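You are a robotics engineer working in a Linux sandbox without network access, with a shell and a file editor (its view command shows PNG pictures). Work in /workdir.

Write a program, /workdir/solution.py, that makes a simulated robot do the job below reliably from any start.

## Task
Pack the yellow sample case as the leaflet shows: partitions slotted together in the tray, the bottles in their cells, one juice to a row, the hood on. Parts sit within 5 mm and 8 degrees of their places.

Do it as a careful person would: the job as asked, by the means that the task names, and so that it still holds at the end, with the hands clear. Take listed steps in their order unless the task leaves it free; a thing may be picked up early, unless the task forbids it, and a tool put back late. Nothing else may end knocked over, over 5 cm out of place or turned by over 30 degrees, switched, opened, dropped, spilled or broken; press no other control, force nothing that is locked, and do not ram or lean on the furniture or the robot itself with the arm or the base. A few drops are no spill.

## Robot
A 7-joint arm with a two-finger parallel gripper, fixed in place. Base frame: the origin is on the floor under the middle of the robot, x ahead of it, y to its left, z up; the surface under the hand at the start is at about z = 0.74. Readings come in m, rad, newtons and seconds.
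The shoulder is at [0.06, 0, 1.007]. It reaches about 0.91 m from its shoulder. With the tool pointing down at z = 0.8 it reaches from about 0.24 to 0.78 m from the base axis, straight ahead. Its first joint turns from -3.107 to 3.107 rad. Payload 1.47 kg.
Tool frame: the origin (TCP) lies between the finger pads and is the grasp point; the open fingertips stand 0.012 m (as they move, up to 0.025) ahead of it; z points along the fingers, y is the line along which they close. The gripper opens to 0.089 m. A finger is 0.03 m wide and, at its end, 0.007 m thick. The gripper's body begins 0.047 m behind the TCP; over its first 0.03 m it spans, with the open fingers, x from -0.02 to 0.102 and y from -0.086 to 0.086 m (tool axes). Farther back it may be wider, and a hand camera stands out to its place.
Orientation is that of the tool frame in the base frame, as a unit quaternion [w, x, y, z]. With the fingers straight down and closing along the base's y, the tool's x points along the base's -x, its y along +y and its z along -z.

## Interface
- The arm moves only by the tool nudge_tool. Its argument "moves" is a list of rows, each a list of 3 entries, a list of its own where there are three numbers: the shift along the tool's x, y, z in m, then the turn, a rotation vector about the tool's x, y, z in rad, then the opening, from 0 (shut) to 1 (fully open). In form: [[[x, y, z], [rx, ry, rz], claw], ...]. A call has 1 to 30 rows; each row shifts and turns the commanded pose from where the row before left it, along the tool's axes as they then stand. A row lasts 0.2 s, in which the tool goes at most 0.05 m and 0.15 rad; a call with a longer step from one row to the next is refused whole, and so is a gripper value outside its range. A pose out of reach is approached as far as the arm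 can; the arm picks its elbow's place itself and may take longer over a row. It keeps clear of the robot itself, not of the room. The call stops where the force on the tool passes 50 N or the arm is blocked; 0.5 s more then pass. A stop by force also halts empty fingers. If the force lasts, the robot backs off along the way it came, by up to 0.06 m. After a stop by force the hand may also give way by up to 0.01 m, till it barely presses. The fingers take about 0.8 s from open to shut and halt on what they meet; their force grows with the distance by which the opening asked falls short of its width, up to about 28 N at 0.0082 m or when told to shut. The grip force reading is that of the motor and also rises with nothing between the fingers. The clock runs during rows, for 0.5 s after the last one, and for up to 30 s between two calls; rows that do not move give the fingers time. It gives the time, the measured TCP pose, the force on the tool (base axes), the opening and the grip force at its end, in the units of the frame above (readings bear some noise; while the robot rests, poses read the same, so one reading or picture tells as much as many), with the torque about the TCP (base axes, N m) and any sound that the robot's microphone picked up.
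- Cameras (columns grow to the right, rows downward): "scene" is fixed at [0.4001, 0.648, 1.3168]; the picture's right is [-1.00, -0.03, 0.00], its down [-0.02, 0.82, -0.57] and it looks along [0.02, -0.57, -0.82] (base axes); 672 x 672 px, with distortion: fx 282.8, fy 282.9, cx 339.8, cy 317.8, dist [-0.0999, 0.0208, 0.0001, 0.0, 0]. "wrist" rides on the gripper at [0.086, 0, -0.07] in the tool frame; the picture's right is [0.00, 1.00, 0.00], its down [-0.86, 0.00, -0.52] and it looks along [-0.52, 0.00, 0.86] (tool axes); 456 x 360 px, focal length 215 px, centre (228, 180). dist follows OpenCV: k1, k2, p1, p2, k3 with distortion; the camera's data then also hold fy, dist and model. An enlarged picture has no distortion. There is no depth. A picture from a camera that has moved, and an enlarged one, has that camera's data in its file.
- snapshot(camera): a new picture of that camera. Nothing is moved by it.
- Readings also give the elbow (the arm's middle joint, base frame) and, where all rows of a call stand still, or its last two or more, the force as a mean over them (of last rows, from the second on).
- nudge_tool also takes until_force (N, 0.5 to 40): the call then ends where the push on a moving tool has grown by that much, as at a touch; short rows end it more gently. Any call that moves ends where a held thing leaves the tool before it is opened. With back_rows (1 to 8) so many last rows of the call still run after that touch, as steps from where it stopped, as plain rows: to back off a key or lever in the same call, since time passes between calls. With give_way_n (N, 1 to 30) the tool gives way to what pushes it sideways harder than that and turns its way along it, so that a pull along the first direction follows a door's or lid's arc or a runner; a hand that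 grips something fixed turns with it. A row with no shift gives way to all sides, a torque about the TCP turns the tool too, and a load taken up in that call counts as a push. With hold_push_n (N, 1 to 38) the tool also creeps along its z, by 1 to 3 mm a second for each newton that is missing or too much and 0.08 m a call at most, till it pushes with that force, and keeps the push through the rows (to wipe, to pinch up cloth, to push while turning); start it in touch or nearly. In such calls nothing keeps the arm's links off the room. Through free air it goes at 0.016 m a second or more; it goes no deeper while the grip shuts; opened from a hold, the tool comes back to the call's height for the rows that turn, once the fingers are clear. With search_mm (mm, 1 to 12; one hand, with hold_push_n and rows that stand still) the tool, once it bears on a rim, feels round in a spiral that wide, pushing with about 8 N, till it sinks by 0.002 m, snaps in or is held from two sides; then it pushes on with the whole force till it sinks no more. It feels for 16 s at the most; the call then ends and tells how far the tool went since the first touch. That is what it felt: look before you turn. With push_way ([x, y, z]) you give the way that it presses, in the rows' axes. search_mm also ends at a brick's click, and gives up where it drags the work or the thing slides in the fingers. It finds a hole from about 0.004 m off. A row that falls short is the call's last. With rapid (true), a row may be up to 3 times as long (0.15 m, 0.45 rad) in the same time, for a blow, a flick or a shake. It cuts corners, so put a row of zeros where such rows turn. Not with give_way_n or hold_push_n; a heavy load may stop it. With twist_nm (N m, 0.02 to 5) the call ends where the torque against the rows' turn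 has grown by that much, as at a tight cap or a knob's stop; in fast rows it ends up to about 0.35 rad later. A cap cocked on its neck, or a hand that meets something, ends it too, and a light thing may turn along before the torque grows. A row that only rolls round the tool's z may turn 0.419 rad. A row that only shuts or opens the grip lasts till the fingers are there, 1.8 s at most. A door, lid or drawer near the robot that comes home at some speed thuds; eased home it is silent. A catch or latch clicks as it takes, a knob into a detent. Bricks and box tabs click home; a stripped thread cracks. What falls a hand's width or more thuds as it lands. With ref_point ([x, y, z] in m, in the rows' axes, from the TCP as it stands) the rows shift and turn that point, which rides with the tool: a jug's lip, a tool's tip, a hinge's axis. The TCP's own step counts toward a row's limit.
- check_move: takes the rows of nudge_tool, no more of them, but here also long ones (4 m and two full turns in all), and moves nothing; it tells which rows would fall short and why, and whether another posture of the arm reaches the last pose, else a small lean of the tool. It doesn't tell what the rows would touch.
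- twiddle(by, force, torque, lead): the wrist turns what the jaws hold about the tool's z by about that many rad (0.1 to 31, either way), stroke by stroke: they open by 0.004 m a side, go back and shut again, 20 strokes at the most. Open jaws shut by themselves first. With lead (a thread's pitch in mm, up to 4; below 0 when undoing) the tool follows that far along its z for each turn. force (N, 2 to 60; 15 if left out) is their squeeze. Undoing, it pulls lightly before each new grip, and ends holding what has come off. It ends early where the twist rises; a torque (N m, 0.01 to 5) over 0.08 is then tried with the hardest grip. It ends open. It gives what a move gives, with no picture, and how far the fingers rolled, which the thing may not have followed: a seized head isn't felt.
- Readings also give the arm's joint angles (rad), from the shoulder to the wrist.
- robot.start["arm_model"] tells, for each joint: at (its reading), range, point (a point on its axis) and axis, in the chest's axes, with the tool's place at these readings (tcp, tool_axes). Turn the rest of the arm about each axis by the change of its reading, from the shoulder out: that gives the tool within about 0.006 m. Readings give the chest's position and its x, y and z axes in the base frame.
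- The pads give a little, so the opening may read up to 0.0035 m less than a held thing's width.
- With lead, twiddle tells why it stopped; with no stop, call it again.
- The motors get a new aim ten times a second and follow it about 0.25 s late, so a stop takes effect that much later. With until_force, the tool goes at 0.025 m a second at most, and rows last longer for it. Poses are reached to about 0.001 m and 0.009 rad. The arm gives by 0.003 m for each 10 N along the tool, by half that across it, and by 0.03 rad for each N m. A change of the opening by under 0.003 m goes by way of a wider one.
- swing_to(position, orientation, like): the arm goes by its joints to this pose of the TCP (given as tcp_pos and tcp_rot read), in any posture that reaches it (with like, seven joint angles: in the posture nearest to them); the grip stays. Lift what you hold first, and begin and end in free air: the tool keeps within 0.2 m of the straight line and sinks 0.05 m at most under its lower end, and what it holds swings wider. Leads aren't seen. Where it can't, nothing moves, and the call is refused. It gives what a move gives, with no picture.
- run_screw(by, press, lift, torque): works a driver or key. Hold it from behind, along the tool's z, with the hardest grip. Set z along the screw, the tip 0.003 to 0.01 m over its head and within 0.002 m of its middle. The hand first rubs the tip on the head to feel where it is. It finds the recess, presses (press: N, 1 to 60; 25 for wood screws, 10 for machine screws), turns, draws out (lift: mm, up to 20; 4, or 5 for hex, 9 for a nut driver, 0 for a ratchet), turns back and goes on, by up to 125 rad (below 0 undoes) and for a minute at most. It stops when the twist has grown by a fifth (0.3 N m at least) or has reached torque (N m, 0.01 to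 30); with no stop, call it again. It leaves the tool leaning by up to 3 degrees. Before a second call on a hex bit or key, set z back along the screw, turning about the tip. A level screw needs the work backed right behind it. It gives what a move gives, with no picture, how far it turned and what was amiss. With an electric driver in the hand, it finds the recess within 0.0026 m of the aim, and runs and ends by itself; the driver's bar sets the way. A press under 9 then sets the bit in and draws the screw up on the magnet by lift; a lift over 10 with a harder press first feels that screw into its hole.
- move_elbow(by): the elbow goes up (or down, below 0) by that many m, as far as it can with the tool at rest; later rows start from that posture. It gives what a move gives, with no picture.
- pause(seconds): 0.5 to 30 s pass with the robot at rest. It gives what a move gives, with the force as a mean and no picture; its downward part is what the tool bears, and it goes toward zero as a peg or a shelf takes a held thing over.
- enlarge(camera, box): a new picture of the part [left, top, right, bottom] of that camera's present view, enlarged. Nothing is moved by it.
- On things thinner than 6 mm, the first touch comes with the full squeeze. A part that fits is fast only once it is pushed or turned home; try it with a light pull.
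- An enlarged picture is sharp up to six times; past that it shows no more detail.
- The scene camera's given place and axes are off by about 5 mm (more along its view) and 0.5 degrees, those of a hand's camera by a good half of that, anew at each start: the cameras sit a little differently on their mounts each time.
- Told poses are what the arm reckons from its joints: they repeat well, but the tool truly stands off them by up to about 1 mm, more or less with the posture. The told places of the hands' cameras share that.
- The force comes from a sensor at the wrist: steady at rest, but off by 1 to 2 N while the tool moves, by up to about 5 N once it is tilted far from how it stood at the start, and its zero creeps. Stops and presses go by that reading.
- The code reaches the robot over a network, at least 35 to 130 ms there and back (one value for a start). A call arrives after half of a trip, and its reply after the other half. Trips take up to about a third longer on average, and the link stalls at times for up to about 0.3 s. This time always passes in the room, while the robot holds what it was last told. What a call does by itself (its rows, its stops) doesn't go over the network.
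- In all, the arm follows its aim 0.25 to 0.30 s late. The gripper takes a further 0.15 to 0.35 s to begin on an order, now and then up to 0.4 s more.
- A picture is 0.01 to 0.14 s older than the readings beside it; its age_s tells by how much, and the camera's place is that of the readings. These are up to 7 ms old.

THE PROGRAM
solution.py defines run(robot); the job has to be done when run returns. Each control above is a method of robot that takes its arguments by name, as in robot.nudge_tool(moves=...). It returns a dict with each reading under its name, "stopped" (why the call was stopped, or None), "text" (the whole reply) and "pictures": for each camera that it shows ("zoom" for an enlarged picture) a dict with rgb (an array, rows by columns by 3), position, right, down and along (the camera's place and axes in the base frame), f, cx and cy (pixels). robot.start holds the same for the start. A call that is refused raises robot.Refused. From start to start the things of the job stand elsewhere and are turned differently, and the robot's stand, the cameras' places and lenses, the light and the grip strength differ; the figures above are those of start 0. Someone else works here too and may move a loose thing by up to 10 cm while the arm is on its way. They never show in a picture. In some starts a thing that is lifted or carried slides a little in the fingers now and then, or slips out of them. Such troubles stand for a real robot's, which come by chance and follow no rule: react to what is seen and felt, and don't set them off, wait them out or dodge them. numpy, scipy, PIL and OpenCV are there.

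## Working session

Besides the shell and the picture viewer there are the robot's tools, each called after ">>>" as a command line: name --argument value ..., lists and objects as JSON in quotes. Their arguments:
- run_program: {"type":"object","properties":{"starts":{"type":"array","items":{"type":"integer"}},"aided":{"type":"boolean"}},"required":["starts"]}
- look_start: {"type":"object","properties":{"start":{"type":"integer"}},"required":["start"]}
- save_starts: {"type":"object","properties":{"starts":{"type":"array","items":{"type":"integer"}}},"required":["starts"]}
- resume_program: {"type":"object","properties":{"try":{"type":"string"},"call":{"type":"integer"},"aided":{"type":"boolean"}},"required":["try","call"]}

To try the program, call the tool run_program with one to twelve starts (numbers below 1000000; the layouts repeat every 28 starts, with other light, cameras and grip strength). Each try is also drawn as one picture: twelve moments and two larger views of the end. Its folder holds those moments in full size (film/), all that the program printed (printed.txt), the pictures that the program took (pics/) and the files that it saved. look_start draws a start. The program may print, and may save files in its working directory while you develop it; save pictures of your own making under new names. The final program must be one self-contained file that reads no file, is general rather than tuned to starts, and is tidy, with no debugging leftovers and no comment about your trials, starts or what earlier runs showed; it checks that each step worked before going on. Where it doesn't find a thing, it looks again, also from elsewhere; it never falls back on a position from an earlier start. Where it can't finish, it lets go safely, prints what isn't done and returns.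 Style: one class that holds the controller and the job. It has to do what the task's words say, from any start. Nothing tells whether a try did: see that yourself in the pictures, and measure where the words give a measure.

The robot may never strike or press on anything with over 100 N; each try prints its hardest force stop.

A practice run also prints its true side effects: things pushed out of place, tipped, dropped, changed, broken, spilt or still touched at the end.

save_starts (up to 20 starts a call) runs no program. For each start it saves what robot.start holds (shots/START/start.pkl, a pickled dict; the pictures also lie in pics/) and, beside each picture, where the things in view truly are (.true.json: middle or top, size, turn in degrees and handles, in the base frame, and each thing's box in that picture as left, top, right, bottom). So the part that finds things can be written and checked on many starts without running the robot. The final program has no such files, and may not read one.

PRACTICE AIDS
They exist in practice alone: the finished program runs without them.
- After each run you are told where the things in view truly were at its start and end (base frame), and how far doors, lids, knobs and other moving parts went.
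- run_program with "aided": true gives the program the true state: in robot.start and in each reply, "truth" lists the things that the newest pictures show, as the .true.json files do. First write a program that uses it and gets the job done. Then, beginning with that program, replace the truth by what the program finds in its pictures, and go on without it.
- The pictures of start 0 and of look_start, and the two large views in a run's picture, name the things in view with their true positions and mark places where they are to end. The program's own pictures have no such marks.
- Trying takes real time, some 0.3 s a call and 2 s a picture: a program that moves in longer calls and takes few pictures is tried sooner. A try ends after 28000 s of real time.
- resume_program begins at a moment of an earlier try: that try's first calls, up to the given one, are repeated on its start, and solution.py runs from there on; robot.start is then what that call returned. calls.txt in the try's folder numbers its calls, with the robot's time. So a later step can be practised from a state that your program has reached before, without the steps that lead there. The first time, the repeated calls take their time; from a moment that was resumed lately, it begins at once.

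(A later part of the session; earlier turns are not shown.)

```bash
cd /workdir && cat src/d_eyes.py
```

```text
    # ---------------------------------------------------------------- seeing

    def snap(self, points=None):
        """A picture from the hand's camera, enlarged round the points if some are given."""
        if points is None:
            return self.view_of(self.robot.snapshot(camera='wrist')['pictures']['wrist'])
        lens = self.robot.start['pictures']['wrist']
        size = np.array(lens['rgb'].shape[1::-1], float)
        at = pixels(Rec(f=lens['f'], centre=[lens['cx'], lens['cy']]), apply(inv(self.tool @ self.mount), points))
        low, high = at.min(0).clip(0, size), at.max(0).clip(0, size)
        half = size / 2 * np.clip(((high - low + 36) / size).max(), 1 / 5, 1)
        middle = ((low + high) / 2).clip(half, size - half)
        window = np.r_[middle - half, middle + half].round().tolist()
        return self.view_of(self.robot.enlarge(camera='wrist', box=window)['pictures']['zoom'])

    def view_of(self, picture):
        """A picture with the tool's pose and what is needed to measure in it."""
        view = Rec(rgb=picture['rgb'].astype(np.float32), f=picture['f'], tool=self.tool.copy(),
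                   centre=np.array([picture['cx'], picture['cy']]) - 0.5, hand=hand_shape(self.width))
        view.camera = view.tool @ self.mount
        view.in_sight = ~shadow(view, view.hand, view.tool)
        if self.held:
            view.in_sight &= ~shadow(view, self.held.shape, self.held.T, margin=20)
        self.develop(view)
        return view

    def develop(self, view):
        balanced = cv2.GaussianBlur(view.rgb * self.gain, (0, 0), 0.7)
        view.classes = colour_classes(balanced)
        view.classes['any'] = sum(view.classes.values()).clip(0, 1)
        view.unclaimed = {tint: image.copy() for tint, image in view.classes.items()}
        red, green, blue = cv2.split(balanced)
        view.tones = cv2.merge([(red + green + blue) / 3, red - green, 0.7 * (green - blue)])

    def balance(self, views):
        """Take the colour cast from the grey table, the darker part of all that has little colour."""
        rgb = np.vstack([view.rgb[view.in_sight] for view in views])
        rough = rgb / np.median(rgb / (rgb.mean(1, keepdims=True) + 1), axis=0)
        grey = rgb[rough.min(1) > 0.7 * rough.max(1)]
        grey = np.median(grey[grey.sum(1) <= np.percentile(grey.sum(1), 40)], axis=0)
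        self.gain = (grey.mean() / grey).astype(np.float32)
        self.table_tone = grey.mean()
        for view in views:
            self.develop(view)

    def edge_points(self, part, view):
        """Points on the part's edges that the camera can see, in the part's frame; with the edge's direction
        and a weight by which long edges don't drown the short ones."""
        to_camera = inv(view.camera) @ part.T
        eye = inv(to_camera)[:3, 3]
        edges = outline(part.shape, eye)
        along = edges[:, 1] - edges[:, 0]
        seen_length = norm(np.diff(pixels(view, apply(to_camera, edges)), axis=1)[:, 0], axis=1)
        counts = np.where(seen_length > 2, np.clip(seen_length / 6, 1, 150), 0).astype(int)
        which = np.repeat(np.arange(len(edges)), counts)
        share = np.concatenate([(np.arange(n) + 1) / (n + 1) for n in counts])
        points = edges[which, 0] + along[which] * share[:, None]
        at = pixels(view, apply(to_camera, points))
        keep = ((at > 4) & (at < np.array(view.rgb.shape[1::-1]) - 5)).all(1)
        for aside in (-4 * MM, 4 * MM):  # an edge that is only just in sight may as well be hidden
            keep[keep] = ~ray_hits(part.shape.solids, eye + aside * to_camera[0, :3], points[keep], shrink=0.4 * MM)
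        for model, T in [(view.hand, view.tool)] + [(p.shape, p.T) for p in self.known() if p is not part]:
            into = inv(T) @ part.T
            keep[keep] = ~ray_hits(model.solids, apply(into, eye), apply(into, points[keep]))
        which = which[keep]
        return points[keep], unit(along[which]), np.minimum(2, (np.bincount(which)[which] / 5) ** -0.7)

    def edge_profiles(self, part, view, frame, spread, reach):
        """For each edge point: how much 101 places across it look like that edge, the step between them,
        how far the point moves across with each freedom of the part and of the camera, and its weight."""
        points, along, weight = self.edge_points(part, view)
        if not len(points):
            return np.zeros((0, 101)), np.zeros(0), np.zeros((0, 12)), np.zeros(0)
        to_camera, to_frame = inv(view.camera) @ part.T, inv(frame) @ view.camera
        X = apply(to_camera, points)
        across = np.cross(X, along @ to_camera[:3, :3].T)
        across /= norm(across[:, :2], axis=1, keepdims=True)
        normal = across @ to_frame[:3, :3].T
        moves = np.hstack([normal, np.cross(apply(to_frame, X), normal), -across, -np.cross(X, across)]) * spread

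        pixel = X[:, 2] / view.f
        step = np.maximum(np.maximum(reach * norm(moves, axis=1), 2 * MM) / 50, 0.4 * pixel)
        offsets = np.arange(-55, 56) * (step / pixel)[:, None]
        at = pixels(view, X)[:, None] + offsets[..., None] * across[:, None, :2]
        within = sample(np.ones(view.rgb.shape[:2], np.float32), at) > 0.99
        contrast = 5 * norm(gaussian_filter1d(sample(view.tones, at), 2, axis=1, order=1), axis=2)
        contrast = contrast[:, 5:-5] * (within[:, :-10] & within[:, 10:])

        # The part's own colour has to lie on the side where the model has its body.
        colour = sample(view.classes[part.tint], at)
        for side, own in ((-1, colour[:, :-10]), (1, colour[:, 10:])):
            beside = X + side * np.maximum(5 * step, 0.4 * MM)[:, None] * across * [1, 1, 0]
            body = ray_hits(part.shape.solids, inv(to_camera)[:3, 3], apply(inv(to_camera), 5 * beside))
            doubt = np.where(body[:, None], 0.75 * (1 - own), 0.4 * own)
            contrast *= (1 - doubt) / (1 + body[:, None] * doubt ** 3 * contrast / 12)
        return contrast, step, moves, weight

    def fit(self, part, views, free, frame=None, mount_free=freedom()):
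        """Move the part's model onto its edges in the views, within its freedom about `frame` (its own by
        default), and the camera's mount within its own. Gives the share of the edges that were found."""
        frame = part.T.copy() if frame is None else frame
        T0, mount0 = part.T.copy(), self.mount.copy()
        spread = np.r_[free, mount_free]
        x, support = np.zeros(12), 0.0
        for reach, near in ((3.2, None), (1.0, None), (0, 0.7 * MM), (0, 0.45 * MM), (0, 0.35 * MM)):
            contrast, step, moves, weight = (np.concatenate(a) for a in zip(
                *(self.edge_profiles(part, view, frame, spread, reach) for view in views)))
            if len(step) < 12:
                return 0.0
            if near is None:
                x = self.search_edges(contrast, moves / step[:, None], weight, x, (spread > 0) * reach / 3)
            else:
                x, support = self.snap_to_edges(contrast, step, moves, weight, x, np.maximum(near, 4 * step))
            d = x * spread
            part.T = frame @ pose(d[:3], d[3:6]) @ inv(frame) @ T0
            self.mount = mount0 @ pose(d[6:9], d[9:])
            for view in views:
                view.camera = view.tool @ self.mount
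        return support

    def fit_in_hand(self, part, views):
        """Measure how the held part sits in the fingers, in which it may have slid down."""
        fits, before = [], part.T
        for free in (part.free, freedom(3, 1.5, 3, 5, 6, 1)):
            for slid in (0, 0.007, 0.014, 0.021):
                part.T = raised(before, -slid)
                fits.append((self.fit(part, views, free, self.tool @ pose((0, 0, self.PAD))) - 2 * slid, part.T))
            support, part.T = best_of(fits)
            if support > 0.6:
                break
        return support

    def search_edges(self, contrast, moves, weight, x, spread):
        rows = self.random.permutation(len(moves))[:600]
        merit = np.pad(contrast[rows] / (contrast[rows] + 15), ((0, 0), (1, 1))) * weight[rows, None]

        def score(guesses):
            at = np.clip(51.5 + (guesses - x) @ moves[rows].T, 0, 102).astype(int)
            return merit[np.arange(len(rows)), at].sum(1) - 0.3 * (guesses ** 2).sum(1)

        guesses = x + 1.2 * spread * self.random.normal(size=(4000, 12)) * self.random.uniform(0.2, 1.2, (4000, 1))
        return climb(score, np.vstack([x, guesses]), spread, self.random, 1500)[0]

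    @staticmethod
    def snap_to_edges(contrast, step, moves, weight, x, near):
        """Robust least squares on the nearest clear edge of each profile."""
        peaks = (contrast[:, 1:-1] > contrast[:, :-2]) & (contrast[:, 1:-1] >= contrast[:, 2:])
        merit = peaks * contrast[:, 1:-1] * np.exp(-0.5 * (np.arange(-49, 50) * (step / near)[:, None]) ** 2)
        rows, best = np.arange(len(step)), merit.argmax(1) + 1
        before, peak, after = (contrast[rows, best + k] for k in (-1, 0, 1))
        found = (best - 50 + 0.5 * (before - after) / np.minimum(before - 2 * peak + after, -1e-6)) * step
        trust = peak ** 2 / (peak ** 2 + 12 ** 2) * (merit.max(1) > 0.5)
        d = np.zeros(12)
        for _ in range(8):
            pull = weight * trust / (0.25 * near ** 2 + 2 * (found - moves @ d) ** 2)
            d = np.linalg.solve(moves.T * pull @ moves + np.eye(12), moves.T @ (pull * found) - x)
        fits = (trust > 0.15) & (abs(found - moves @ d) < np.maximum(near, 0.7 * MM))
        return x + d, np.average(fits, weights=weight)

    @staticmethod
    def claim(parts, views):
        """Mark the pixels that these parts account for, so that the search for others passes them by."""
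        for part, view in product([part for part in parts if part.T is not None], views):
            covered = shadow(view, part.shape, part.T)
            for tint, image in view.unclaimed.items():
                image[covered] *= 0.1 if part.tint in (tint, 'any') else 0.6

    def colour_score(self, points, tint, views, strict=True):
        """A function that rates poses (place and turn, one to a row) by how well the points then show that colour."""
        points = points[self.random.permutation(len(points))[:130]]
        images = []
        for view in views:
            bright = view.tones[..., 0] > 1.6 * self.table_tone
            merit = view.unclaimed[tint] - strict * (1 - view.classes['any']) * np.where(bright, 0.6, 1.5)
            images.append(np.float32(np.dstack([merit * view.in_sight, view.in_sight])))

        def score(guesses):
            turns = Rotation.from_rotvec(guesses[:, 3:]).as_matrix()
            world = np.float32(points @ turns.transpose(0, 2, 1) + guesses[:, None, :3])
            total = sum(sample(image, pixels(view, cv2.transform(world, inv(view.camera)[:3])))
                        for view, image in zip(views, images))
            sunk = np.maximum(TABLE - world[..., 2].min(1), 0)
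            return (total[..., 0] / np.maximum(total[..., 1], 2)).mean(1) - strict * 20 * sunk

        return score

    def table_grid(self, step, nearest, farthest):
        """Points between the table's front edge and the leaflet, and between two distances from the robot."""
        grid = apply(self.table, np.array(list(product(np.arange(0, 0.8, step), np.arange(-0.9, 0.9, step), [0]))))
        if self.leaflet.T is not None:
            x, y, _ = apply(inv(self.leaflet.T), grid).T
            grid = grid[(x < 0) | (abs(y) > 0.21)]
        radius, turn = norm(grid[:, :2] - SHOULDER[:2], axis=1), bearing(grid.T)
        return grid[(radius > nearest) & (radius < farthest) & (turn > self.ARC[0] - 0.4) & (turn < self.ARC[1] + 0.4)]

    def seek(self, points, tint, views, last=None):
        """The place and heading on the table at which the points best fall on that colour in all views.
        In doubt, a thing is taken to be where it was last measured."""
        grid = np.pad(self.table_grid(0.012, 0.21, 0.95), ((0, 0), (0, 3)))
        core = self.random.permutation(points)[:20] * [0.4, 0.4, 1]
        seeds = grid[np.argsort(-self.colour_score(core, tint, views)(grid))[:250]]
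        guesses = np.repeat(seeds, 12, axis=0) + self.random.normal(size=(3000, 6)) * freedom(6, 6, rz=230)
        score = self.colour_score(points, tint, views)
        best, merit = climb(score, guesses, freedom(20, 20, rz=35), self.random, 400)
        if last is not None:
            guesses = np.r_[last[:2, 3], TABLE, 0, 0, heading(last)][None]
            near, near_merit = climb(score, guesses, freedom(6, 6, rz=6), self.random, 100)
            if near_merit > merit - 0.15:
                return last if score(guesses) > near_merit - 0.05 else pose(near[:3], near[3:]), max(merit, 0.15)
        return pose(best[:3], best[3:]), merit

    def seek_in_space(self, part, views, place, tried=()):
        """A pose near a place, turned any way but as the tried ones, in which the part best falls on its colour;
        with its merit."""
        places = place + self.random.normal(size=(6000, 3)) * 0.025
        turns = Rotation.from_quat(self.random.normal(size=(6000, 4))).as_rotvec()
        skin = part.shape.skin - part.shape.middle
        marks = self.colour_score(part.marks - part.shape.middle, part.colour, views)
        if part.tint == 'brown':  # a plain sheet is told by the colour ending round it
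            rim = np.array([(x, 0, z) for x, z in product(np.linspace(-1, 1, 13), repeat=2) if 1 in (abs(x), abs(z))])
            sign, bounds = -1, self.colour_score(rim * (skin.max(0) + 0.008), part.tint, views, strict=False)
        else:
            sign, bounds = 1, self.colour_score(skin, part.tint, views)

        def score(guesses):
            axes = Rotation.from_rotvec(guesses[:, 3:]).apply(UP)
            return marks(guesses) + sign * bounds(guesses) - sum(abs(axes @ T[:3, 2]) > 0.94 for T in tried)

        best = climb(score, np.hstack([places, turns]), freedom(25, 25, 25, 35, 35, 35), self.random, 1200, 5)[0]
        return pose(best[:3], best[3:]) @ pose(-part.shape.middle), marks(best[None])[0]

    def densest(self, tint, views):
        """The place over the table round which all views show the most of a colour."""
        grid = np.vstack([self.table_grid(0.008, 0.21, 0.9) + height * UP for height in np.arange(0.002, 0.13, 0.012)])
        merit = self.colour_score(np.zeros((1, 3)), tint, views)
        merit = np.concatenate([merit(np.pad(some, ((0, 0), (0, 3)))) for some in np.array_split(grid, 20)])
        best = grid[np.argsort(-merit)[:60]]
        near = norm(best[:, None] - best, axis=2) < 0.05
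        return best[near[near.sum(1).argmax()]].mean(0)

    def ground_at(self, points):
        """In how many pictures of the overview each point lies before something pale, and before the dark table."""
        seen = sum(sample(view.ground, pixels(view, apply(inv(view.camera), points))) for view in self.overview)
        return seen[..., 0], seen[..., 1]

    def on_table(self, points):
        """Whether the table top, and nothing pale, lies beneath all of these points."""
        pale, dark = self.ground_at((points * [1, 1, 0] + TABLE * UP)[None])
        return (pale <= 0.3 * dark + 0.3).all() and apply(inv(self.table), points)[:, 0].min() > 0

    def seek_contrast(self, pale_points, dark_points, guesses, spread):
        """The pose on the table, near one of the guesses (x, y, heading), at which the points look pale and dark."""
        points = np.vstack([pale_points, dark_points])
        signs = np.r_[np.ones(len(pale_points)), -np.ones(len(dark_points))]

        def score(guesses):
            turns = Rotation.from_rotvec(guesses[:, 2:] * UP).as_matrix()
            pale, dark = self.ground_at(points @ turns.transpose(0, 2, 1) + (guesses * [1, 1, 0] + TABLE * UP)[:, None])
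            return (signs * (pale - dark) / np.maximum(pale + dark, 1)).mean(1)

        (x, y, turn), _ = climb(score, np.array(guesses), np.array(spread), self.random, 300, 5)
        return pose((x, y, TABLE), (0, 0, turn))

    def find_table(self):
        """Find the table's front edge, where the pale floor ends and the dark top begins."""
        top = np.array(list(product((0.003, 0.012), np.linspace(-0.6, 0.6, 40), [0])))
        guesses = [(far * np.cos(turn), far * np.sin(turn), turn)
                   for far, turn in product(np.arange(0.15, 0.55, 0.01), np.arange(-1, 1.8, 0.03))]
        self.table = self.seek_contrast(-top, top, guesses, (0.01, 0.01, 0.03))

    def find_leaflet(self):
        """Find the leaflet by its pale border against the table."""

        def border(inset):
            foot = [(0.45 * inset if inset > 0 else inset, y, 0.89 * max(inset, 0)) for y in np.linspace(-0.2, 0.2, 20)]
            return foot + [(0.134 * t, y * (0.21 - inset), 0.265 * t) for t in np.linspace(0.03, 0.6, 8) for y in (1, -1)]

        self.leaflet.T = None
        guesses = [(x, y, bearing((x, y)) + turn) for x, y, _ in self.table_grid(0.03, 0.5, 0.85)
                   for turn in np.arange(-0.6, 0.61, 0.12)]
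        self.leaflet.T = self.seek_contrast(border(0.004) + border(0.025), border(-0.004) + border(-0.025), guesses,
                                            (0.03, 0.03, 0.12))

    # ---------------------------------------------------------------- finding the things

    def sweep(self):
        """Pictures straight down from an arc over the table, never twice from the same places."""
        ends = sorted(self.ARC, key=lambda end: abs(end - bearing(self.tool[:3, 3])))
        views = []
        for turn in np.linspace(*ends, 6) + self.random.uniform(-0.1, 0.1):
            self.travel(from_polar(0.5, turn, 1.15, inward=-0.47))
            self.rest()
            views.append(self.snap())
        return views

    def survey(self):
        """Take an overview of the table and find everything on it."""
        self.straighten_arm()
        if not self.held:
            self.set_opening(0.089)
        self.overview = self.sweep()
        self.balance(self.overview)
        for view in self.overview:
            bare = view.in_sight & (view.classes['any'] < 0.3)
            bright = view.tones[..., 0] > 1.6 * self.table_tone
            view.ground = np.float32(np.dstack([bare & bright, bare & ~bright]))
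        self.find_table()
        self.find_leaflet()
        self.find_things(self.overview)

    def find_things(self, views):
        """The big things come first, so that the small ones are not taken for bits of them."""
        if self.held is not self.hood:
            self.find_loose(self.hood, views)
        self.find_standing(self.tray, TRAY.skin, views)
        cards = [apply(card.slot, card.shape.skin) for card in self.racked()]
        self.find_standing(self.holder, np.vstack([HOLDER.skin] + cards), views)
        self.fill_rack()
        self.claim([p for p in self.known() if p.packed or p.racked], views)
        for part in reversed(self.cards + self.bottles):  # the next bottle to go in is the least plain one
            if not (part.packed or part.racked or part is self.held):
                self.find_loose(part, views)

    def find_standing(self, part, points, views):
        """Find the tray or the holder, and keep track of which end is which."""
        T, merit = self.seek(points, part.colour, views, part.T if part.measured else None)
        if part.T is not None and T[:2, 0] @ part.T[:2, 0] < 0:
            T = T @ pose(turn=(0, 0, np.pi))
        part.T = T if merit > 0.08 else None
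        self.claim([part], views)

    def find_loose(self, part, views):
        """Find a part at rest on the table, or else leaning or lying on other things."""
        finds = []
        for rest in part.rests:
            T, merit = self.seek(apply(rest, part.marks), part.colour, views)
            finds.append((merit - 0.1 * (rest is TOPPLED), T @ rest))
        if all(merit < (0.75 if part is self.hood else 0.35) for merit, _ in finds):
            T, merit = self.seek_in_space(part, views, self.densest(part.colour, views))
            finds.append((merit - 0.08, T))
        merit, T = best_of(finds)
        part.T = T if merit > 0 else None
        self.claim([part], views)

    def racked(self):
        return [card for card in self.cards if card.racked]

    def fill_rack(self):
        for card in self.racked():
            card.T = None if self.holder.T is None else self.holder.T @ card.slot

    def look_at(self, parts, T, margin=0.0):
        """An enlarged picture of the parts from a tool pose."""
        self.go(T)
        self.rest()
        points = np.vstack([apply(p.T, p.shape.skin) for p in parts])
        return self.snap(np.vstack([points + margin * way for way in np.vstack([np.eye(3), -np.eye(3)])]))

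    def look_round(self, part, stations, margin=0.0):
        """Pictures of a part from stations, each a turn of the hand and a height over the table."""
        middle = apply(part.T, part.shape.middle) * [1, 1, 0] + (TABLE + self.pile()) * UP
        return [self.look_at([part], hand(middle + height * UP, bearing(middle) + turn) @ pose((-0.02, 0, 0)), margin)
                for turn, height in stations]

    def fit_on_table(self, part, views, doubt):
        """Refine where a thing stands, given in mm how far off it may be. Tells whether it is there."""
        before = part.T
        if self.fit(part, views, freedom(doubt, doubt, rz=0.5 * doubt * (part.shape is not BOTTLE))) > 0.55:
            part.measured = True
            return True
        part.T = before
        return False

    def confirm(self, part, views, doubt):
        if not self.fit_on_table(part, views, doubt):
            part.measured = False
            raise RuntimeError(f'the {part.name} is not where it was')

    def calibrate(self):
        """Find how the camera sits on the hand from pictures of the tray from all round."""
        if self.tray.T is None:
            raise RuntimeError('the tray was not found')
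        views = self.look_round(self.tray, ((-1.4, 0.20), (0, 0.28), (0, 0.17), (1.4, 0.20)))
        for doubt in (6, 2):
            self.fit(self.tray, views, freedom(doubt, doubt, rz=doubt / 2), mount_free=freedom(3, 3, 4, 0.3, 0.3, 0.3))
        if min(self.fit(self.tray, [view], freedom(0.4, 0.4)) for view in views) < 0.6:
            self.mount = self.MOUNT.copy()
            raise RuntimeError('the pictures of the tray disagree')
        for view in self.overview:
            view.camera = view.tool @ self.mount

    @staticmethod
    def stands(part):
        return tilt(part.T) < 3 * DEG and abs(part.T[2, 3] - TABLE) < 2 * MM

    def locate(self, part):
        """Look closely at a loose part, from where the hand will take it."""
        if part.T is None or self.tray.T is None:
            raise RuntimeError(f'the {part.name} or the tray was not found')
        in_doubt = part.tint == 'brown' or (part is self.hood and self.mishaps)  # the hood looks alike on its side
        if part.racked or (self.stands(part) and not in_doubt):
            grip = self.best_grip(part)
            yaw = min(self.turns_of(part, part.T), key=lambda T: abs(roll(hand(T[:3, 3], heading(T)))))
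            over = raised(grip.tool, 0.075) if grip else hand(part.T[:3, 3] + 0.18 * UP, heading(yaw))
            if part.racked:
                return self.locate_in_rack(part, over)
            if self.fit_on_table(part, [self.look_at([part], over)], 7):
                return
        self.locate_stray(part)

    def locate_in_rack(self, card, over):
        things = [self.holder] + self.racked()
        views = [self.look_at(things, over @ pose((0, side, 0))) for side in (-0.028, 0.028)]
        self.confirm(self.holder, views, 6)
        if self.holder.home is None:
            self.holder.home = self.holder.T
        as_found, turned = self.turns_of(self.holder, self.holder.T)
        if_turned = self.fit_rack(turned, card, views)
        supports = self.fit_rack(as_found, card, views)
        if sum(if_turned) > sum(supports) + 0.2:
            self.holder.T = turned
            raise RuntimeError('the holder stands the other way round')
        if supports[-1] < 0.55:
            card.racked = False
            raise RuntimeError(f'the {card.name} is not in its slot')

    def fit_rack(self, T, last, views):
        """Measure the partitions in their slots, with the holder at a pose. Gives their supports."""
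        self.holder.T = T
        self.fill_rack()
        return [self.fit(card, views, freedom(6, 0.8, 0.3, 2.5, 0.2, 0.7))
                for card in sorted(self.racked(), key=lambda card: card is last)]

    def locate_stray(self, part):
        """Find a part that may lie or lean in any way, and the things round it."""
        views = self.look_round(part, ((-1.6, 0.22), (0, 0.22), (1.6, 0.22)), margin=0.05)
        guess, part.T = part.T, None
        for other in self.known():
            if not other.racked and not other.packed and self.stands(other):
                self.fit_on_table(other, views, 4)
        self.fill_rack()
        self.claim(self.known(), views)
        likely, tried = [guess, self.tray.T @ part.seat], []
        if part.tint == 'brown' and self.holder.T is not None:
            likely.append(self.holder.T @ part.slot)
        fits = [self.fit_from(part, views, T) for T in likely if norm(apply(T - guess, part.shape.middle)) < 0.08]
        while len(tried) < 2 or (len(tried) < 6 and best_of(fits)[0] < 0.78):
            tried.append(self.seek_in_space(part, views, apply(guess, part.shape.middle), tried[1:])[0])
            fits.append(self.fit_from(part, views, tried[-1]))
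        support, part.T = best_of(fits + [self.fit_from(part, views, best_of(fits)[1])])
        if support < max(0.65 - 0.04 * self.mishaps, 0.5):
            part.T = guess
            raise RuntimeError(f'the {part.name} is not where it seemed to be')

    def fit_from(self, part, views, T):
        """The support and the pose of the best free fit from near a pose, with any side of the part up."""
        middle, fits = part.shape.middle, []
        for flip in part.flips:
            part.T = T @ flip
            for doubt in (4, 1.5):
                free = freedom(doubt, doubt, doubt, doubt, doubt, doubt * (part.shape is not BOTTLE))
                support = self.fit(part, views, free, part.T @ pose(middle))
            fits.append((support + 0.02 * part.T[2, 2], part.T))
        return best_of(fits)
```

```bash
cd /workdir && cat src/e_job.py
```

```text
    # ---------------------------------------------------------------- planning

    def room_for(self, solids, T, but=()):
        """The room between solids at a pose and the known things, but for the given ones."""
        near = [p for p in self.known() + [self.leaflet] if p not in but and norm(p.T[:2, 3] - T[:2, 3]) < 0.45]
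        return gap_to(solids, np.vstack([apply(inv(T) @ p.T, p.shape.skin) for p in near])) if near else 1.0

    def can_reach(self, T, lift=0.025):
        return (slant(T) < 76 * DEG and norm(wrist_of(T)[:2]) > 0.14 + 0.1 * slant(T)
                and stretch(raised(T, lift)) < self.SPAN - 0.003 and abs(roll(T)) < 2.5)

    def hand_room(self, T, opening, but=()):
        """The room that the hand has at a pose; none if it would meet the table."""
        fingers = hand_shape(opening)
        over_table = apply(inv(self.table) @ T, np.vstack([fingers.skin, WRIST.skin]))
        if ((over_table[:, 0] > -3 * MM) & (over_table[:, 2] < 0)).any():
            return -1.0
        return self.room_for(fingers.solids + WRIST.solids, T, but)

    @staticmethod
    def turns_of(part, T):
        """The poses in which a part looks the same as at T."""
        T = upright(T) if tilt(T) < 4 * DEG else T
        if part.shape is not BOTTLE:
            return [T @ turn for turn in HALF_TURNS]
        way = inv(T)[:3, :3] @ (UP if tilt(T) > 0.1 else (T[:3, 3] - SHOULDER))
        return [T @ pose(turn=(0, 0, np.arctan2(way[1], way[0]) + k * np.pi / 8)) for k in range(16)]

    def grip_room(self, part, grip):
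        """The room between the open hand and other things; none if it would meet the part itself."""
        skin = apply(inv(grip.tool) @ part.T, part.shape.skin)
        if gap_to(hand_shape(grip.opening).solids + WRIST.solids, skin) < -MM:
            return -1.0
        return self.hand_room(grip.tool, grip.opening, [part])

    def grips(self, part, holds, rest=None, tips=()):
        """The grips that the hand can take on a part, to bring it to rest so; roomy and easy ones first."""
        found = []
        for turned, tip in product(self.turns_of(part, part.T), [Rec(angle=0, axis=0, play=0), *tips]):
            T = min((turned @ turned_about((0, 0, tip.axis), (way * tip.angle, 0, 0)) for way in (1, -1)), key=tilt)
            askew = tip.angle * DEG
            for way, (play, tight) in product(holds, ((0.024, 0), (0.009, 0.3))):
                tool, at_rest = T @ way.T, 0 if rest is None else slant(rest @ way.T)
                if at_rest < 70 * DEG and self.can_reach(tool):
                    opening = min(way.width + play + tip.play, 0.088)
                    awkward = 0.1 * abs(roll(tool)) + 3 * slant(tool) * max(0.42 - norm(wrist_of(tool)[:2]), 0)
                    cost = np.hypot(slant(tool), at_rest) + awkward + way.cost + tight + 1.2 * askew
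                    found.append(Rec(tool=tool, hold=way, opening=opening, askew=askew, cost=cost, room=None))
        whim = 0.2 * max(self.mishaps - 1, 0)  # what keeps going wrong is tried in another way
        found.sort(key=lambda grip: grip.cost + whim * self.random.random())
        for least, most in ((0.007, 2), (0.002, 0.007), (-0.002, 0.002)):
            for grip in found:
                if grip.room is None:
                    grip.room = self.grip_room(part, grip)
                if least < grip.room <= most and self.joints_allow(grip.tool):
                    yield grip

    def seat_for(self, part, hold):
        """The part's pose in the tray, turned so that the hand can put it there with that hold; or None."""
        entry = part.gates[-1 if part is self.hood else 0] + 0.005
        seats = [S for S in self.turns_of(part, self.tray.T @ part.seat) if self.can_reach(S @ hold.T, entry)]
        for S in sorted(seats, key=lambda S: abs(roll(S @ hold.T))):
            if self.hand_room(S @ hold.T, hold.width + 0.01, [part]) > 0:
                return inv(self.tray.T) @ S

    def righting_grips(self, part, holds):
        """The grips with which a part can be held upright."""
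        return self.grips(part, holds, np.eye(4), part.tips if tilt(part.T) > 35 * DEG else ())

    def best_grip(self, part):
        """The best grip with which a part can go straight into the tray; or None."""
        if part.shape is BOTTLE and tilt(part.T) > 35 * DEG:  # it would swing about its cap
            return None
        grips = self.righting_grips(part, part.holds)
        return next((grip for grip in grips if self.seat_for(part, grip.hold) is not None), None)

    def free_spots(self, turns, shunned=()):
        """Poses on bare table, turned by these angles from their bearing; roomy and near ones first."""
        spots = self.table_grid(0.035, 0.33, 0.67)
        spots = spots[apply(inv(self.table), spots)[:, 0] > 0.06]
        taken = [apply(p.T, p.shape.skin) for p in self.known() + [self.leaflet] if p is not self.held]
        room = cKDTree(np.vstack(taken + list(shunned))[:, :2]).query(spots[:, :2])[0]
        merit = np.minimum(room, 0.14) - 0.12 * norm(spots - self.tool[:3, 3], axis=1)
        spots = [s for s in spots[np.argsort(-merit)[:80]] if self.on_table(s + np.array(circle(0, 0.065, 12)))]
        return [pose(spot, (0, 0, bearing(spot) + turn * DEG)) for spot in spots[:20] for turn in turns]

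    def edge_spots(self, place):
        """Poses at which a flat partition juts out over the table's edge; at an easy distance and near a place first."""
        spots = [self.table @ pose((0.011, y, 0), (0, 0, np.pi)) for y in np.arange(-0.7, 0.7, 0.025)]
        beneath = np.array(list(product((-0.01, -0.06), (-0.1, 0, 0.1), [0])))
        return sorted((T for T in spots if self.on_table(apply(T, beneath))),
                      key=lambda T: abs(norm((T[:3, 3] - SHOULDER)[:2]) - 0.57) + 0.15 * norm(T[:3, 3] - place))

    def edge_holds(self, part):
        """The holds by the edges of a partition; they need the table under all of it."""
        return part.edge_holds if self.on_table(apply(part.T, part.shape.skin)) else []

    def resting_places(self, part):
        """Where a stray part could be put, the better kind first: the holds to take it by, how it would rest,
        the spots, and the holds by which it is to be taken from there."""
        if part.shape is BOTTLE:
            yield part.makeshifts, np.eye(4), self.free_spots(range(0, 360, 30)), part.holds
            for turn in HALF_TURNS:
                yield part.makeshifts, LYING @ turn, self.free_spots((180, 135, -135, 90, -90)), part.makeshifts
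        elif part is self.hood:
            for rest, turn in product(part.rests, HALF_TURNS):
                yield part.makeshifts, rest @ turn, self.free_spots(range(0, 360, 30)), part.holds
        else:
            for turn in HALF_TURNS:
                yield self.edge_holds(part), FLAT @ turn, self.edge_spots(part.T[:3, 3]), part.holds

    def places_for(self, part, hold, rest, spots):
        """The poses on the spots at which the part can be set down with that hold."""
        for spot in spots:
            T = spot @ rest
            if (self.can_reach(T @ hold.T) and self.room_for(part.shape.solids, T, [part]) > 0.02
                    and self.hand_room(T @ hold.T, min(hold.width + 0.024, 0.088), [part]) > 0.006
                    and self.joints_allow(T @ hold.T)):
                yield T

    def plan_move(self, part):
        """A grip on a stray part and a pose to bring it to, from which it can be set upright; or None."""
        for holds, rest, spots, later in self.resting_places(part):
            tried = []
            for grip in self.grips(part, holds, rest):
                if any(grip.hold is way for way in tried):
                    continue
                tried.append(grip.hold)
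                for T in self.places_for(part, grip.hold, rest, spots):
                    with supposed(part, T):
                        second = next(self.righting_grips(part, later), None)
                    if second and second.room > 0.002:
                        return Rec(grip=grip, T=T)

    def drags(self, part):
        """The ways to drag a part that lies on the table: where to press, the shift, and how much better
        the part then lies; the best first."""
        skin = apply(part.T, part.shape.skin)
        if skin[:, 2].max() > TABLE + np.ptp(part.shape.skin[:, 1]) + 0.006 and self.mishaps < 2:
            return  # it would take along what it lies on
        tools = [T @ way for T in self.turns_of(part, part.T) for way in part.presses]
        tools = [T for T in tools if slant(T) < 25 * DEG and self.can_reach(T) and self.on_table(T[None, :3, 3])]

        def room(shift):
            return self.room_for(part.shape.solids, pose(shift) @ part.T, [part])

        def merit(shift):
            inside = apply(inv(self.table), skin + shift)[:, 0].min()
            reach = norm((skin.mean(0) + shift - SHOULDER)[:2])
            return min(room(shift), 0.06) + min(inside, 0.02) - 0.3 * abs(reach - 0.5)

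        shifts = circle(0, 0.03, 16) + circle(0, 0.06, 16)
        if part is self.hood:  # dragged across, it would roll over
            shifts = [way * unit(part.T[:3, 0] * [1, 1, 0]) for way in (-0.12, -0.08, 0.08, 0.12)]
        least, before = min(room(0 * UP), 0.004) - 0.002, merit(0 * UP)
        for shift in sorted(np.array(shifts), key=merit, reverse=True):
            way = np.linspace(0 * UP, shift, 7)
            if min(map(room, way)) > least and self.on_table(skin.mean(0) + shift + np.array(circle(0, 0.03, 8))):
                for tool in sorted(tools, key=slant):
                    if all(self.hand_room(pose(step) @ tool, PRESSING, [part]) > 0 for step in way):
                        yield Rec(tool=tool, shift=shift, gain=merit(shift) - before)
                        break

    def plan_drag(self, part):
        """A drag after which a part can be taken, or else one that gives it more room; or None."""
        drags = list(islice(self.drags(part), 6))
        for drag in drags:
            with supposed(part, pose(drag.shift) @ part.T):
                if self.best_grip(part) or self.plan_move(part):
                    return drag
        return next((drag for drag in drags if drag.gain > 0.005), None)

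    # ---------------------------------------------------------------- taking a part

    def take(self, part, grip):
        """Grip a part that has just been located."""
        self.set_opening(grip.opening)
        self.go(grip.tool @ pose((0, 0, -0.045)))
        if grip.hold.width > 0.05:  # the fingertips feel for the table and clear it again
            self.line(grip.tool @ pose((0, 0, -0.008)), self.GENTLE)
            if not self.feel(grip.tool @ pose((0, 0, 0.004)), self.CREEP, 3):
                self.line(self.tool @ pose((0, 0, -self.SKIM)))
        elif not self.feel(grip.tool, self.GENTLE, 6):
            raise RuntimeError(f'the fingers met something beside the {part.name}')
        missed_by = (inv(grip.tool) @ self.tool)[:3, 3] * [1, 0, 1]
        self.grasp(part, inv(grip.hold.T @ pose(missed_by)), grip.hold.width, grip.askew)

    def lift(self):
        self.held.racked = False
        self.line(raised(self.tool, 0.025), self.GENTLE)
        self.rise()

    def set_down(self, T):
        """Carry the held part to a pose on the table, lower it till it touches, and let go."""
        tool = T @ inv(self.grip)
        self.go(raised(tool, 0.035))
        self.feel(raised(tool, -0.003), 0.004, 3)
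        self.release(0.024)
        self.rise()

    def put_aside(self, shunned=()):
        """Set the held part on a free spot; a partition is set on edge at a slant, from where it sinks flat."""
        part = self.held
        way = Rec(T=inv(self.grip), width=self.grip_width)
        rests = [rest @ turn for rest, turn in product(part.rests, HALF_TURNS)]
        if part.tint == 'brown':
            rest = pose(turn=(30 * DEG * (self.grip_width < 0.05), 0, 0)) @ hand((0, 0, 0), 0) @ self.grip
            skin = apply(rest, part.shape.skin)
            rests = [pose(-np.r_[skin[:, :2].mean(0), skin[:, 2].min() - 2 * MM]) @ rest]
        spots = self.free_spots((0, 45, -45, 90, -90, 135, -135, 180), shunned)
        T = next((T for rest in rests for T in self.places_for(part, way, rest, spots)), None)
        if T is None:
            raise RuntimeError(f'there is no room to put the {part.name} down')
        self.set_down(T)

    def drag(self, part, tool, shift):
        """Press lightly on a lying part and draw it over the table."""
        self.set_opening(PRESSING)
        self.go(tool @ pose((0, 0, -0.045)))
        self.feel(tool @ pose((0, 0, -0.006)), self.GENTLE, 3)
        if self.feel(tool @ pose((0, 0, 0.005)), self.CREEP, 2):
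            raise RuntimeError(f'the fingers missed the {part.name}')
        self.follow(between(self.tool, pose(shift) @ self.tool, 0.003), hold_push_n=4)
        part.T = pose(shift) @ part.T
        self.line(self.tool @ pose((0, 0, -0.01)), self.CREEP)

    def standing_bottles(self):
        return [b for b in self.bottles if b.T is not None and not b.packed and self.stands(b)]

    def move_bottle_from(self, points):
        """Make room by putting aside the loose bottle that stands nearest to the points."""
        loose = self.standing_bottles()
        gaps = [norm((points - b.T[:3, 3])[:, :2], axis=1).min() for b in loose]
        if min(gaps, default=1) > 0.13:
            raise RuntimeError('there is no room to work in')
        bottle = loose[np.argmin(gaps)]
        self.locate(bottle)
        grip = self.best_grip(bottle)
        if grip is None:
            raise RuntimeError('a bottle that is in the way cannot be taken')
        self.take(bottle, grip)
        self.lift()
        self.put_aside([points])

    def make_room(self, part):
        """Move a bottle from beside a stray part, or from where that part would have to be put."""
        with ExitStack() as as_if:
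            for bottle in self.standing_bottles():
                as_if.enter_context(supposed(bottle, None if bottle is not part else part.T))
            move = self.plan_move(part)
        self.move_bottle_from(np.vstack([apply(T, part.shape.skin) for T in (part.T, move.T if move else part.T)]))

    def way_free(self, shift):
        """Whether the holder, with its partitions, can be pushed that far over the table."""
        rack = [self.holder] + self.racked()
        rim = apply(pose(shift) @ self.holder.T, np.array(list(product((-0.03, 0.03), (-0.05, 0.05), [0]))))
        return self.on_table(rim) and all(self.room_for(p.shape.solids, pose(t * shift) @ p.T, rack) > 0.004
                                          for p in rack for t in (0.25, 0.5, 0.75, 1))

    def push_holder(self, shift):
        """Slide the holder across its slots by the partition that is in the fingers."""
        if not self.feel(pose(shift) @ self.tool, 0.005, 8):
            raise RuntimeError('the holder sticks')
        self.holder.T = pose(shift) @ self.holder.T
        self.fill_rack()

    def draw_holder_in(self, card):
        """Draw the holder toward the robot until that partition can be reached."""
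        across = self.holder.T[:3, 1] * np.sign(self.holder.T[:3, 1] @ (SHOULDER - self.holder.T[:3, 3]))
        nearest = min(self.racked(), key=lambda other: norm(other.T[:3, 3] - SHOULDER))
        plain_holds = [way for way in card.holds if way.cost == 0 and slant(way.T) < 9 * DEG]
        for way in np.arange(0.012, 0.16, 0.004):
            poses = self.turns_of(card, pose((way - 0.006) * across) @ card.T)
            if any(self.can_reach(T @ way_to_hold.T) for T, way_to_hold in product(poses, plain_holds)):
                break
        if not self.way_free(way * across):
            return self.move_bottle_from(apply(pose(way * across) @ self.holder.T, HOLDER.skin))
        self.locate(nearest)
        grip = self.best_grip(nearest)
        if grip is None:
            raise RuntimeError('the holder is out of reach')
        self.take(nearest, grip)
        self.push_holder(way * across)
        self.release(0.02)

    def ease(self, part):
        """Do one thing that makes a part easier to take."""
        if part.racked:
            return self.draw_holder_in(part)
        move = self.plan_move(part)
        grip = move.grip if move else next(self.grips(part, part.makeshifts + self.edge_holds(part)), None)
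        drag = None if grip and grip.room > 0.002 else self.plan_drag(part)
        if drag:
            self.drag(part, drag.tool, drag.shift)
        elif move or (grip and grip.hold.width < 0.01):
            self.take(part, grip)
            self.lift()
            if move:
                return self.set_down(move.T)
            self.put_aside()
        else:
            self.make_room(part)

    def fetch(self, part):
        """Find a part, make it ready to be taken if need be, and lift it, unless it sits in its place."""
        for _ in range(8):
            self.locate(part)
            if self.seated(part, margin=0.25):
                return
            grip = self.best_grip(part)
            if grip:
                break
            self.ease(part)
        else:
            raise RuntimeError(f'the {part.name} cannot be taken')
        self.take(part, grip)
        if self.racked() == [part]:
            back = self.holder.T[:3, 1] * (self.holder.T[:3, 1] @ (self.holder.home - self.holder.T)[:3, 3])
            if norm(back) > 0.015 and self.way_free(back):
                self.push_holder(back)
        self.lift()

    # ---------------------------------------------------------------- putting a part in

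    def over_seat(self, seat, height):
        """The tool pose that holds the part straight, that high over its seat."""
        return raised(self.tray.T @ seat, height) @ inv(self.grip)

    def aim(self, part, T, doubt):
        """Hold the part near a tool pose over its seat, and measure both it and the tray."""
        if part is self.hood:  # it hides the tray unless it is drawn back
            edge = apply(T @ self.grip, np.array([0.0835, 0, 0.1015]))
            camera = T @ self.mount
            ray = unit(edge - camera[:3, 3]) + unit(camera[:3, :3] @ [0, -0.8, 1])
            seen = camera[:3, 3] + ray * (TABLE + 0.05 - camera[2, 3]) / ray[2]
            T = pose((apply(T @ self.grip, np.array([0.072, 0, 0])) - seen) * [1, 1, 0]) @ T
        views = [self.look_at([self.tray, part], T)]
        skin, in_hand = part.shape.skin, apply(self.grip, part.shape.skin)
        if part is self.hood:
            rim = apply(self.tray.T, TRAY.skin[TRAY.skin[:, 2] > 0.04])
            ahead = apply(inv(self.tool), rim)[:, 0]
            views.append(self.snap(rim[ahead > ahead.max() - 0.04]))
        elif part.tint == 'brown':
            end, top = skin[:, 0] > skin[:, 0].max() - 0.005, skin[:, 2] > 0.07
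            for piece in (end & (skin[:, 2] < 0.01), end & top, top & (abs(in_hand[:, 0]) < 0.035)):
                views.append(self.snap(apply(part.T, skin[piece])))
        if self.fit_in_hand(part, views) < 0.5:
            self.put_aside()
            raise RuntimeError(f'the {part.name} has shifted too far in the fingers')
        self.grip = inv(self.tool) @ part.T
        self.confirm(self.tray, views, doubt)

    def lower_in(self, part, seat):
        """Lower the held part into its seat, feeling at each rim whether it passes. Tells whether it is home."""
        for height in (part.T[2, 3] - TABLE - seat[2, 3], part.gates[0] + 0.005):
            self.line(self.over_seat(seat, height), self.GENTLE)
        unloaded = self.rest()
        for gate in part.gates:
            if not (self.feel(self.over_seat(seat, gate + 0.004), 0.005, 4)
                    and self.feel(self.over_seat(seat, gate - 0.004), self.CREEP, 4)
                    and self.rest() < unloaded + 1.5):
                return False
        if self.feel(self.over_seat(seat, 0.006), 0.005, 4):
            self.feel(self.over_seat(seat, -0.002), self.CREEP, 3)
        return part.T[2, 3] < TABLE + seat[2, 3] + 0.012

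    def put_in(self, part):
        """Carry the held part to the tray and seat it. Tells whether it went in."""
        if self.tray.T is None:
            raise RuntimeError('the tray was not found')
        seat = self.seat_for(part, Rec(T=inv(self.grip), width=self.grip_width))
        if seat is None:
            return False
        above = max(part.gates[0] + 0.03, 0.125 - part.seat[2, 3])
        self.aim(part, self.over_seat(seat, above + 0.02 * (part is self.hood)), 6)
        for aside in [(0, 0, 0)] * 2 + circle(0, 1.2 * MM, 4) + circle(0, 2.4 * MM, 4):
            self.aim(part, self.over_seat(seat, above if part is self.hood else part.gates[0] + 0.012), 2)
            if self.lower_in(part, pose(aside) @ seat):
                self.release()
                self.line(raised(self.tool, 0.04), self.GENTLE)
                return True
            self.line(raised(self.tool, TABLE + seat[2, 3] + above - part.T[2, 3]), self.GENTLE)
        return False

    def seated(self, part, margin=0.0):
        """Whether a part, as it was last measured, sits in its place, with that share of the tolerance to spare."""
        D = inv(self.tray.T @ part.seat) @ part.T
        turned = abs(np.sin(heading(D))) * (part.shape is not BOTTLE)
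        shifted = norm(apply(D, part.shape.middle) - part.shape.middle)
        return max(shifted / 0.0045, tilt(D) / (5 * DEG), turned / (6.5 * DEG)) < 1 - margin

    def check_seats(self, parts, views):
        """Measure the parts in the tray; one that is off its place counts as unpacked. Tells whether all sit."""
        if parts != [self.hood]:
            self.confirm(self.tray, views, 3)
        for part in parts:
            fits = []
            for skew in (0, 7, -7, 14, -14, 21, -21, 28, -28) if part.shape is SHORT else (0,):
                part.packed, part.T = False, self.tray.T @ part.seat @ pose(turn=(0, 0, skew * DEG))
                free = freedom(1.5, 1.5, 3, 1.5, 1.5, 1.5 * (part.shape is not BOTTLE))
                fits.append((self.fit(part, views, free), part.T))
                if fits[0][0] > 0.6:
                    break
            support, part.T = best_of(fits)
            if support < 0.45:
                raise RuntimeError(f'the {part.name} is not in its place')
            part.packed = self.seated(part)
        return all(part.packed for part in parts)

    def check_packed(self):
        """Look into the tray. Tells whether all that has been put in still sits right."""
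        views = self.look_round(self.tray, ((-0.8, 0.22), (0.8, 0.22)))
        return self.check_seats([part for part in self.steps if part.packed], views)

    # ---------------------------------------------------------------- the job

    def tray_is_open(self):
        if self.held or self.hood.T is None or self.tray.T is None:
            return False
        return norm((apply(self.hood.T, HOOD.middle) - self.tray.T[:3, 3])[:2]) > 0.12

    def pack(self, part):
        if part is self.hood and self.tray_is_open() and not self.check_packed():
            return
        if self.held is not part:
            self.fetch(part)
        if not self.held:
            part.packed = True
        elif self.put_in(part):
            aside = pose((0, 0.03 * (part.tint == 'brown'), 0))
            self.check_seats([part], [self.look_at([self.tray, part], raised(self.tool, 0.04) @ aside)])
        else:
            self.put_aside()
            if self.check_packed():
                raise RuntimeError(f'the {part.name} does not go in')

    def next_step(self):
        if (self.mount == self.MOUNT).all():
            return self.calibrate()
        part = next(part for part in self.steps if not part.packed)
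        if self.held and self.held is not part:
            return self.put_aside()
        self.pack(part)

    def work(self):
        """Do the steps in turn; after a mishap, get clear, look at everything again and go on."""
        for _ in range(len(self.steps) + self.PATIENCE):
            try:
                if self.mishaps or not self.overview:
                    if self.held is self.hood:
                        self.put_aside()
                    self.survey()
                self.next_step()
                self.mishaps = 0
            except (RuntimeError, self.robot.Refused) as mishap:
                self.mishaps += 1
                print(f'{mishap}; looking again')
            if self.hood.packed:
                return

    def let_go(self):
        """Leave nothing in the fingers: set it on a free spot, or else on what is beneath it."""
        try:
            self.put_aside()
        except RuntimeError:
            if self.held:
                self.feel(raised(self.tool, TABLE - apply(self.held.T, self.held.shape.skin)[:, 2].min()), 0.005, 3)
                self.release()

    def run(self):
        try:
            self.work()
            if self.held:
                self.let_go()
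            self.rise()
        except (RuntimeError, self.robot.Refused) as failure:
            print(failure)
        left = [part.name for part in self.steps if not part.packed]
        print('Not done: ' + ', '.join(left) if left else 'The case is packed.')


def run(robot):
    CasePacker(robot).run()
```

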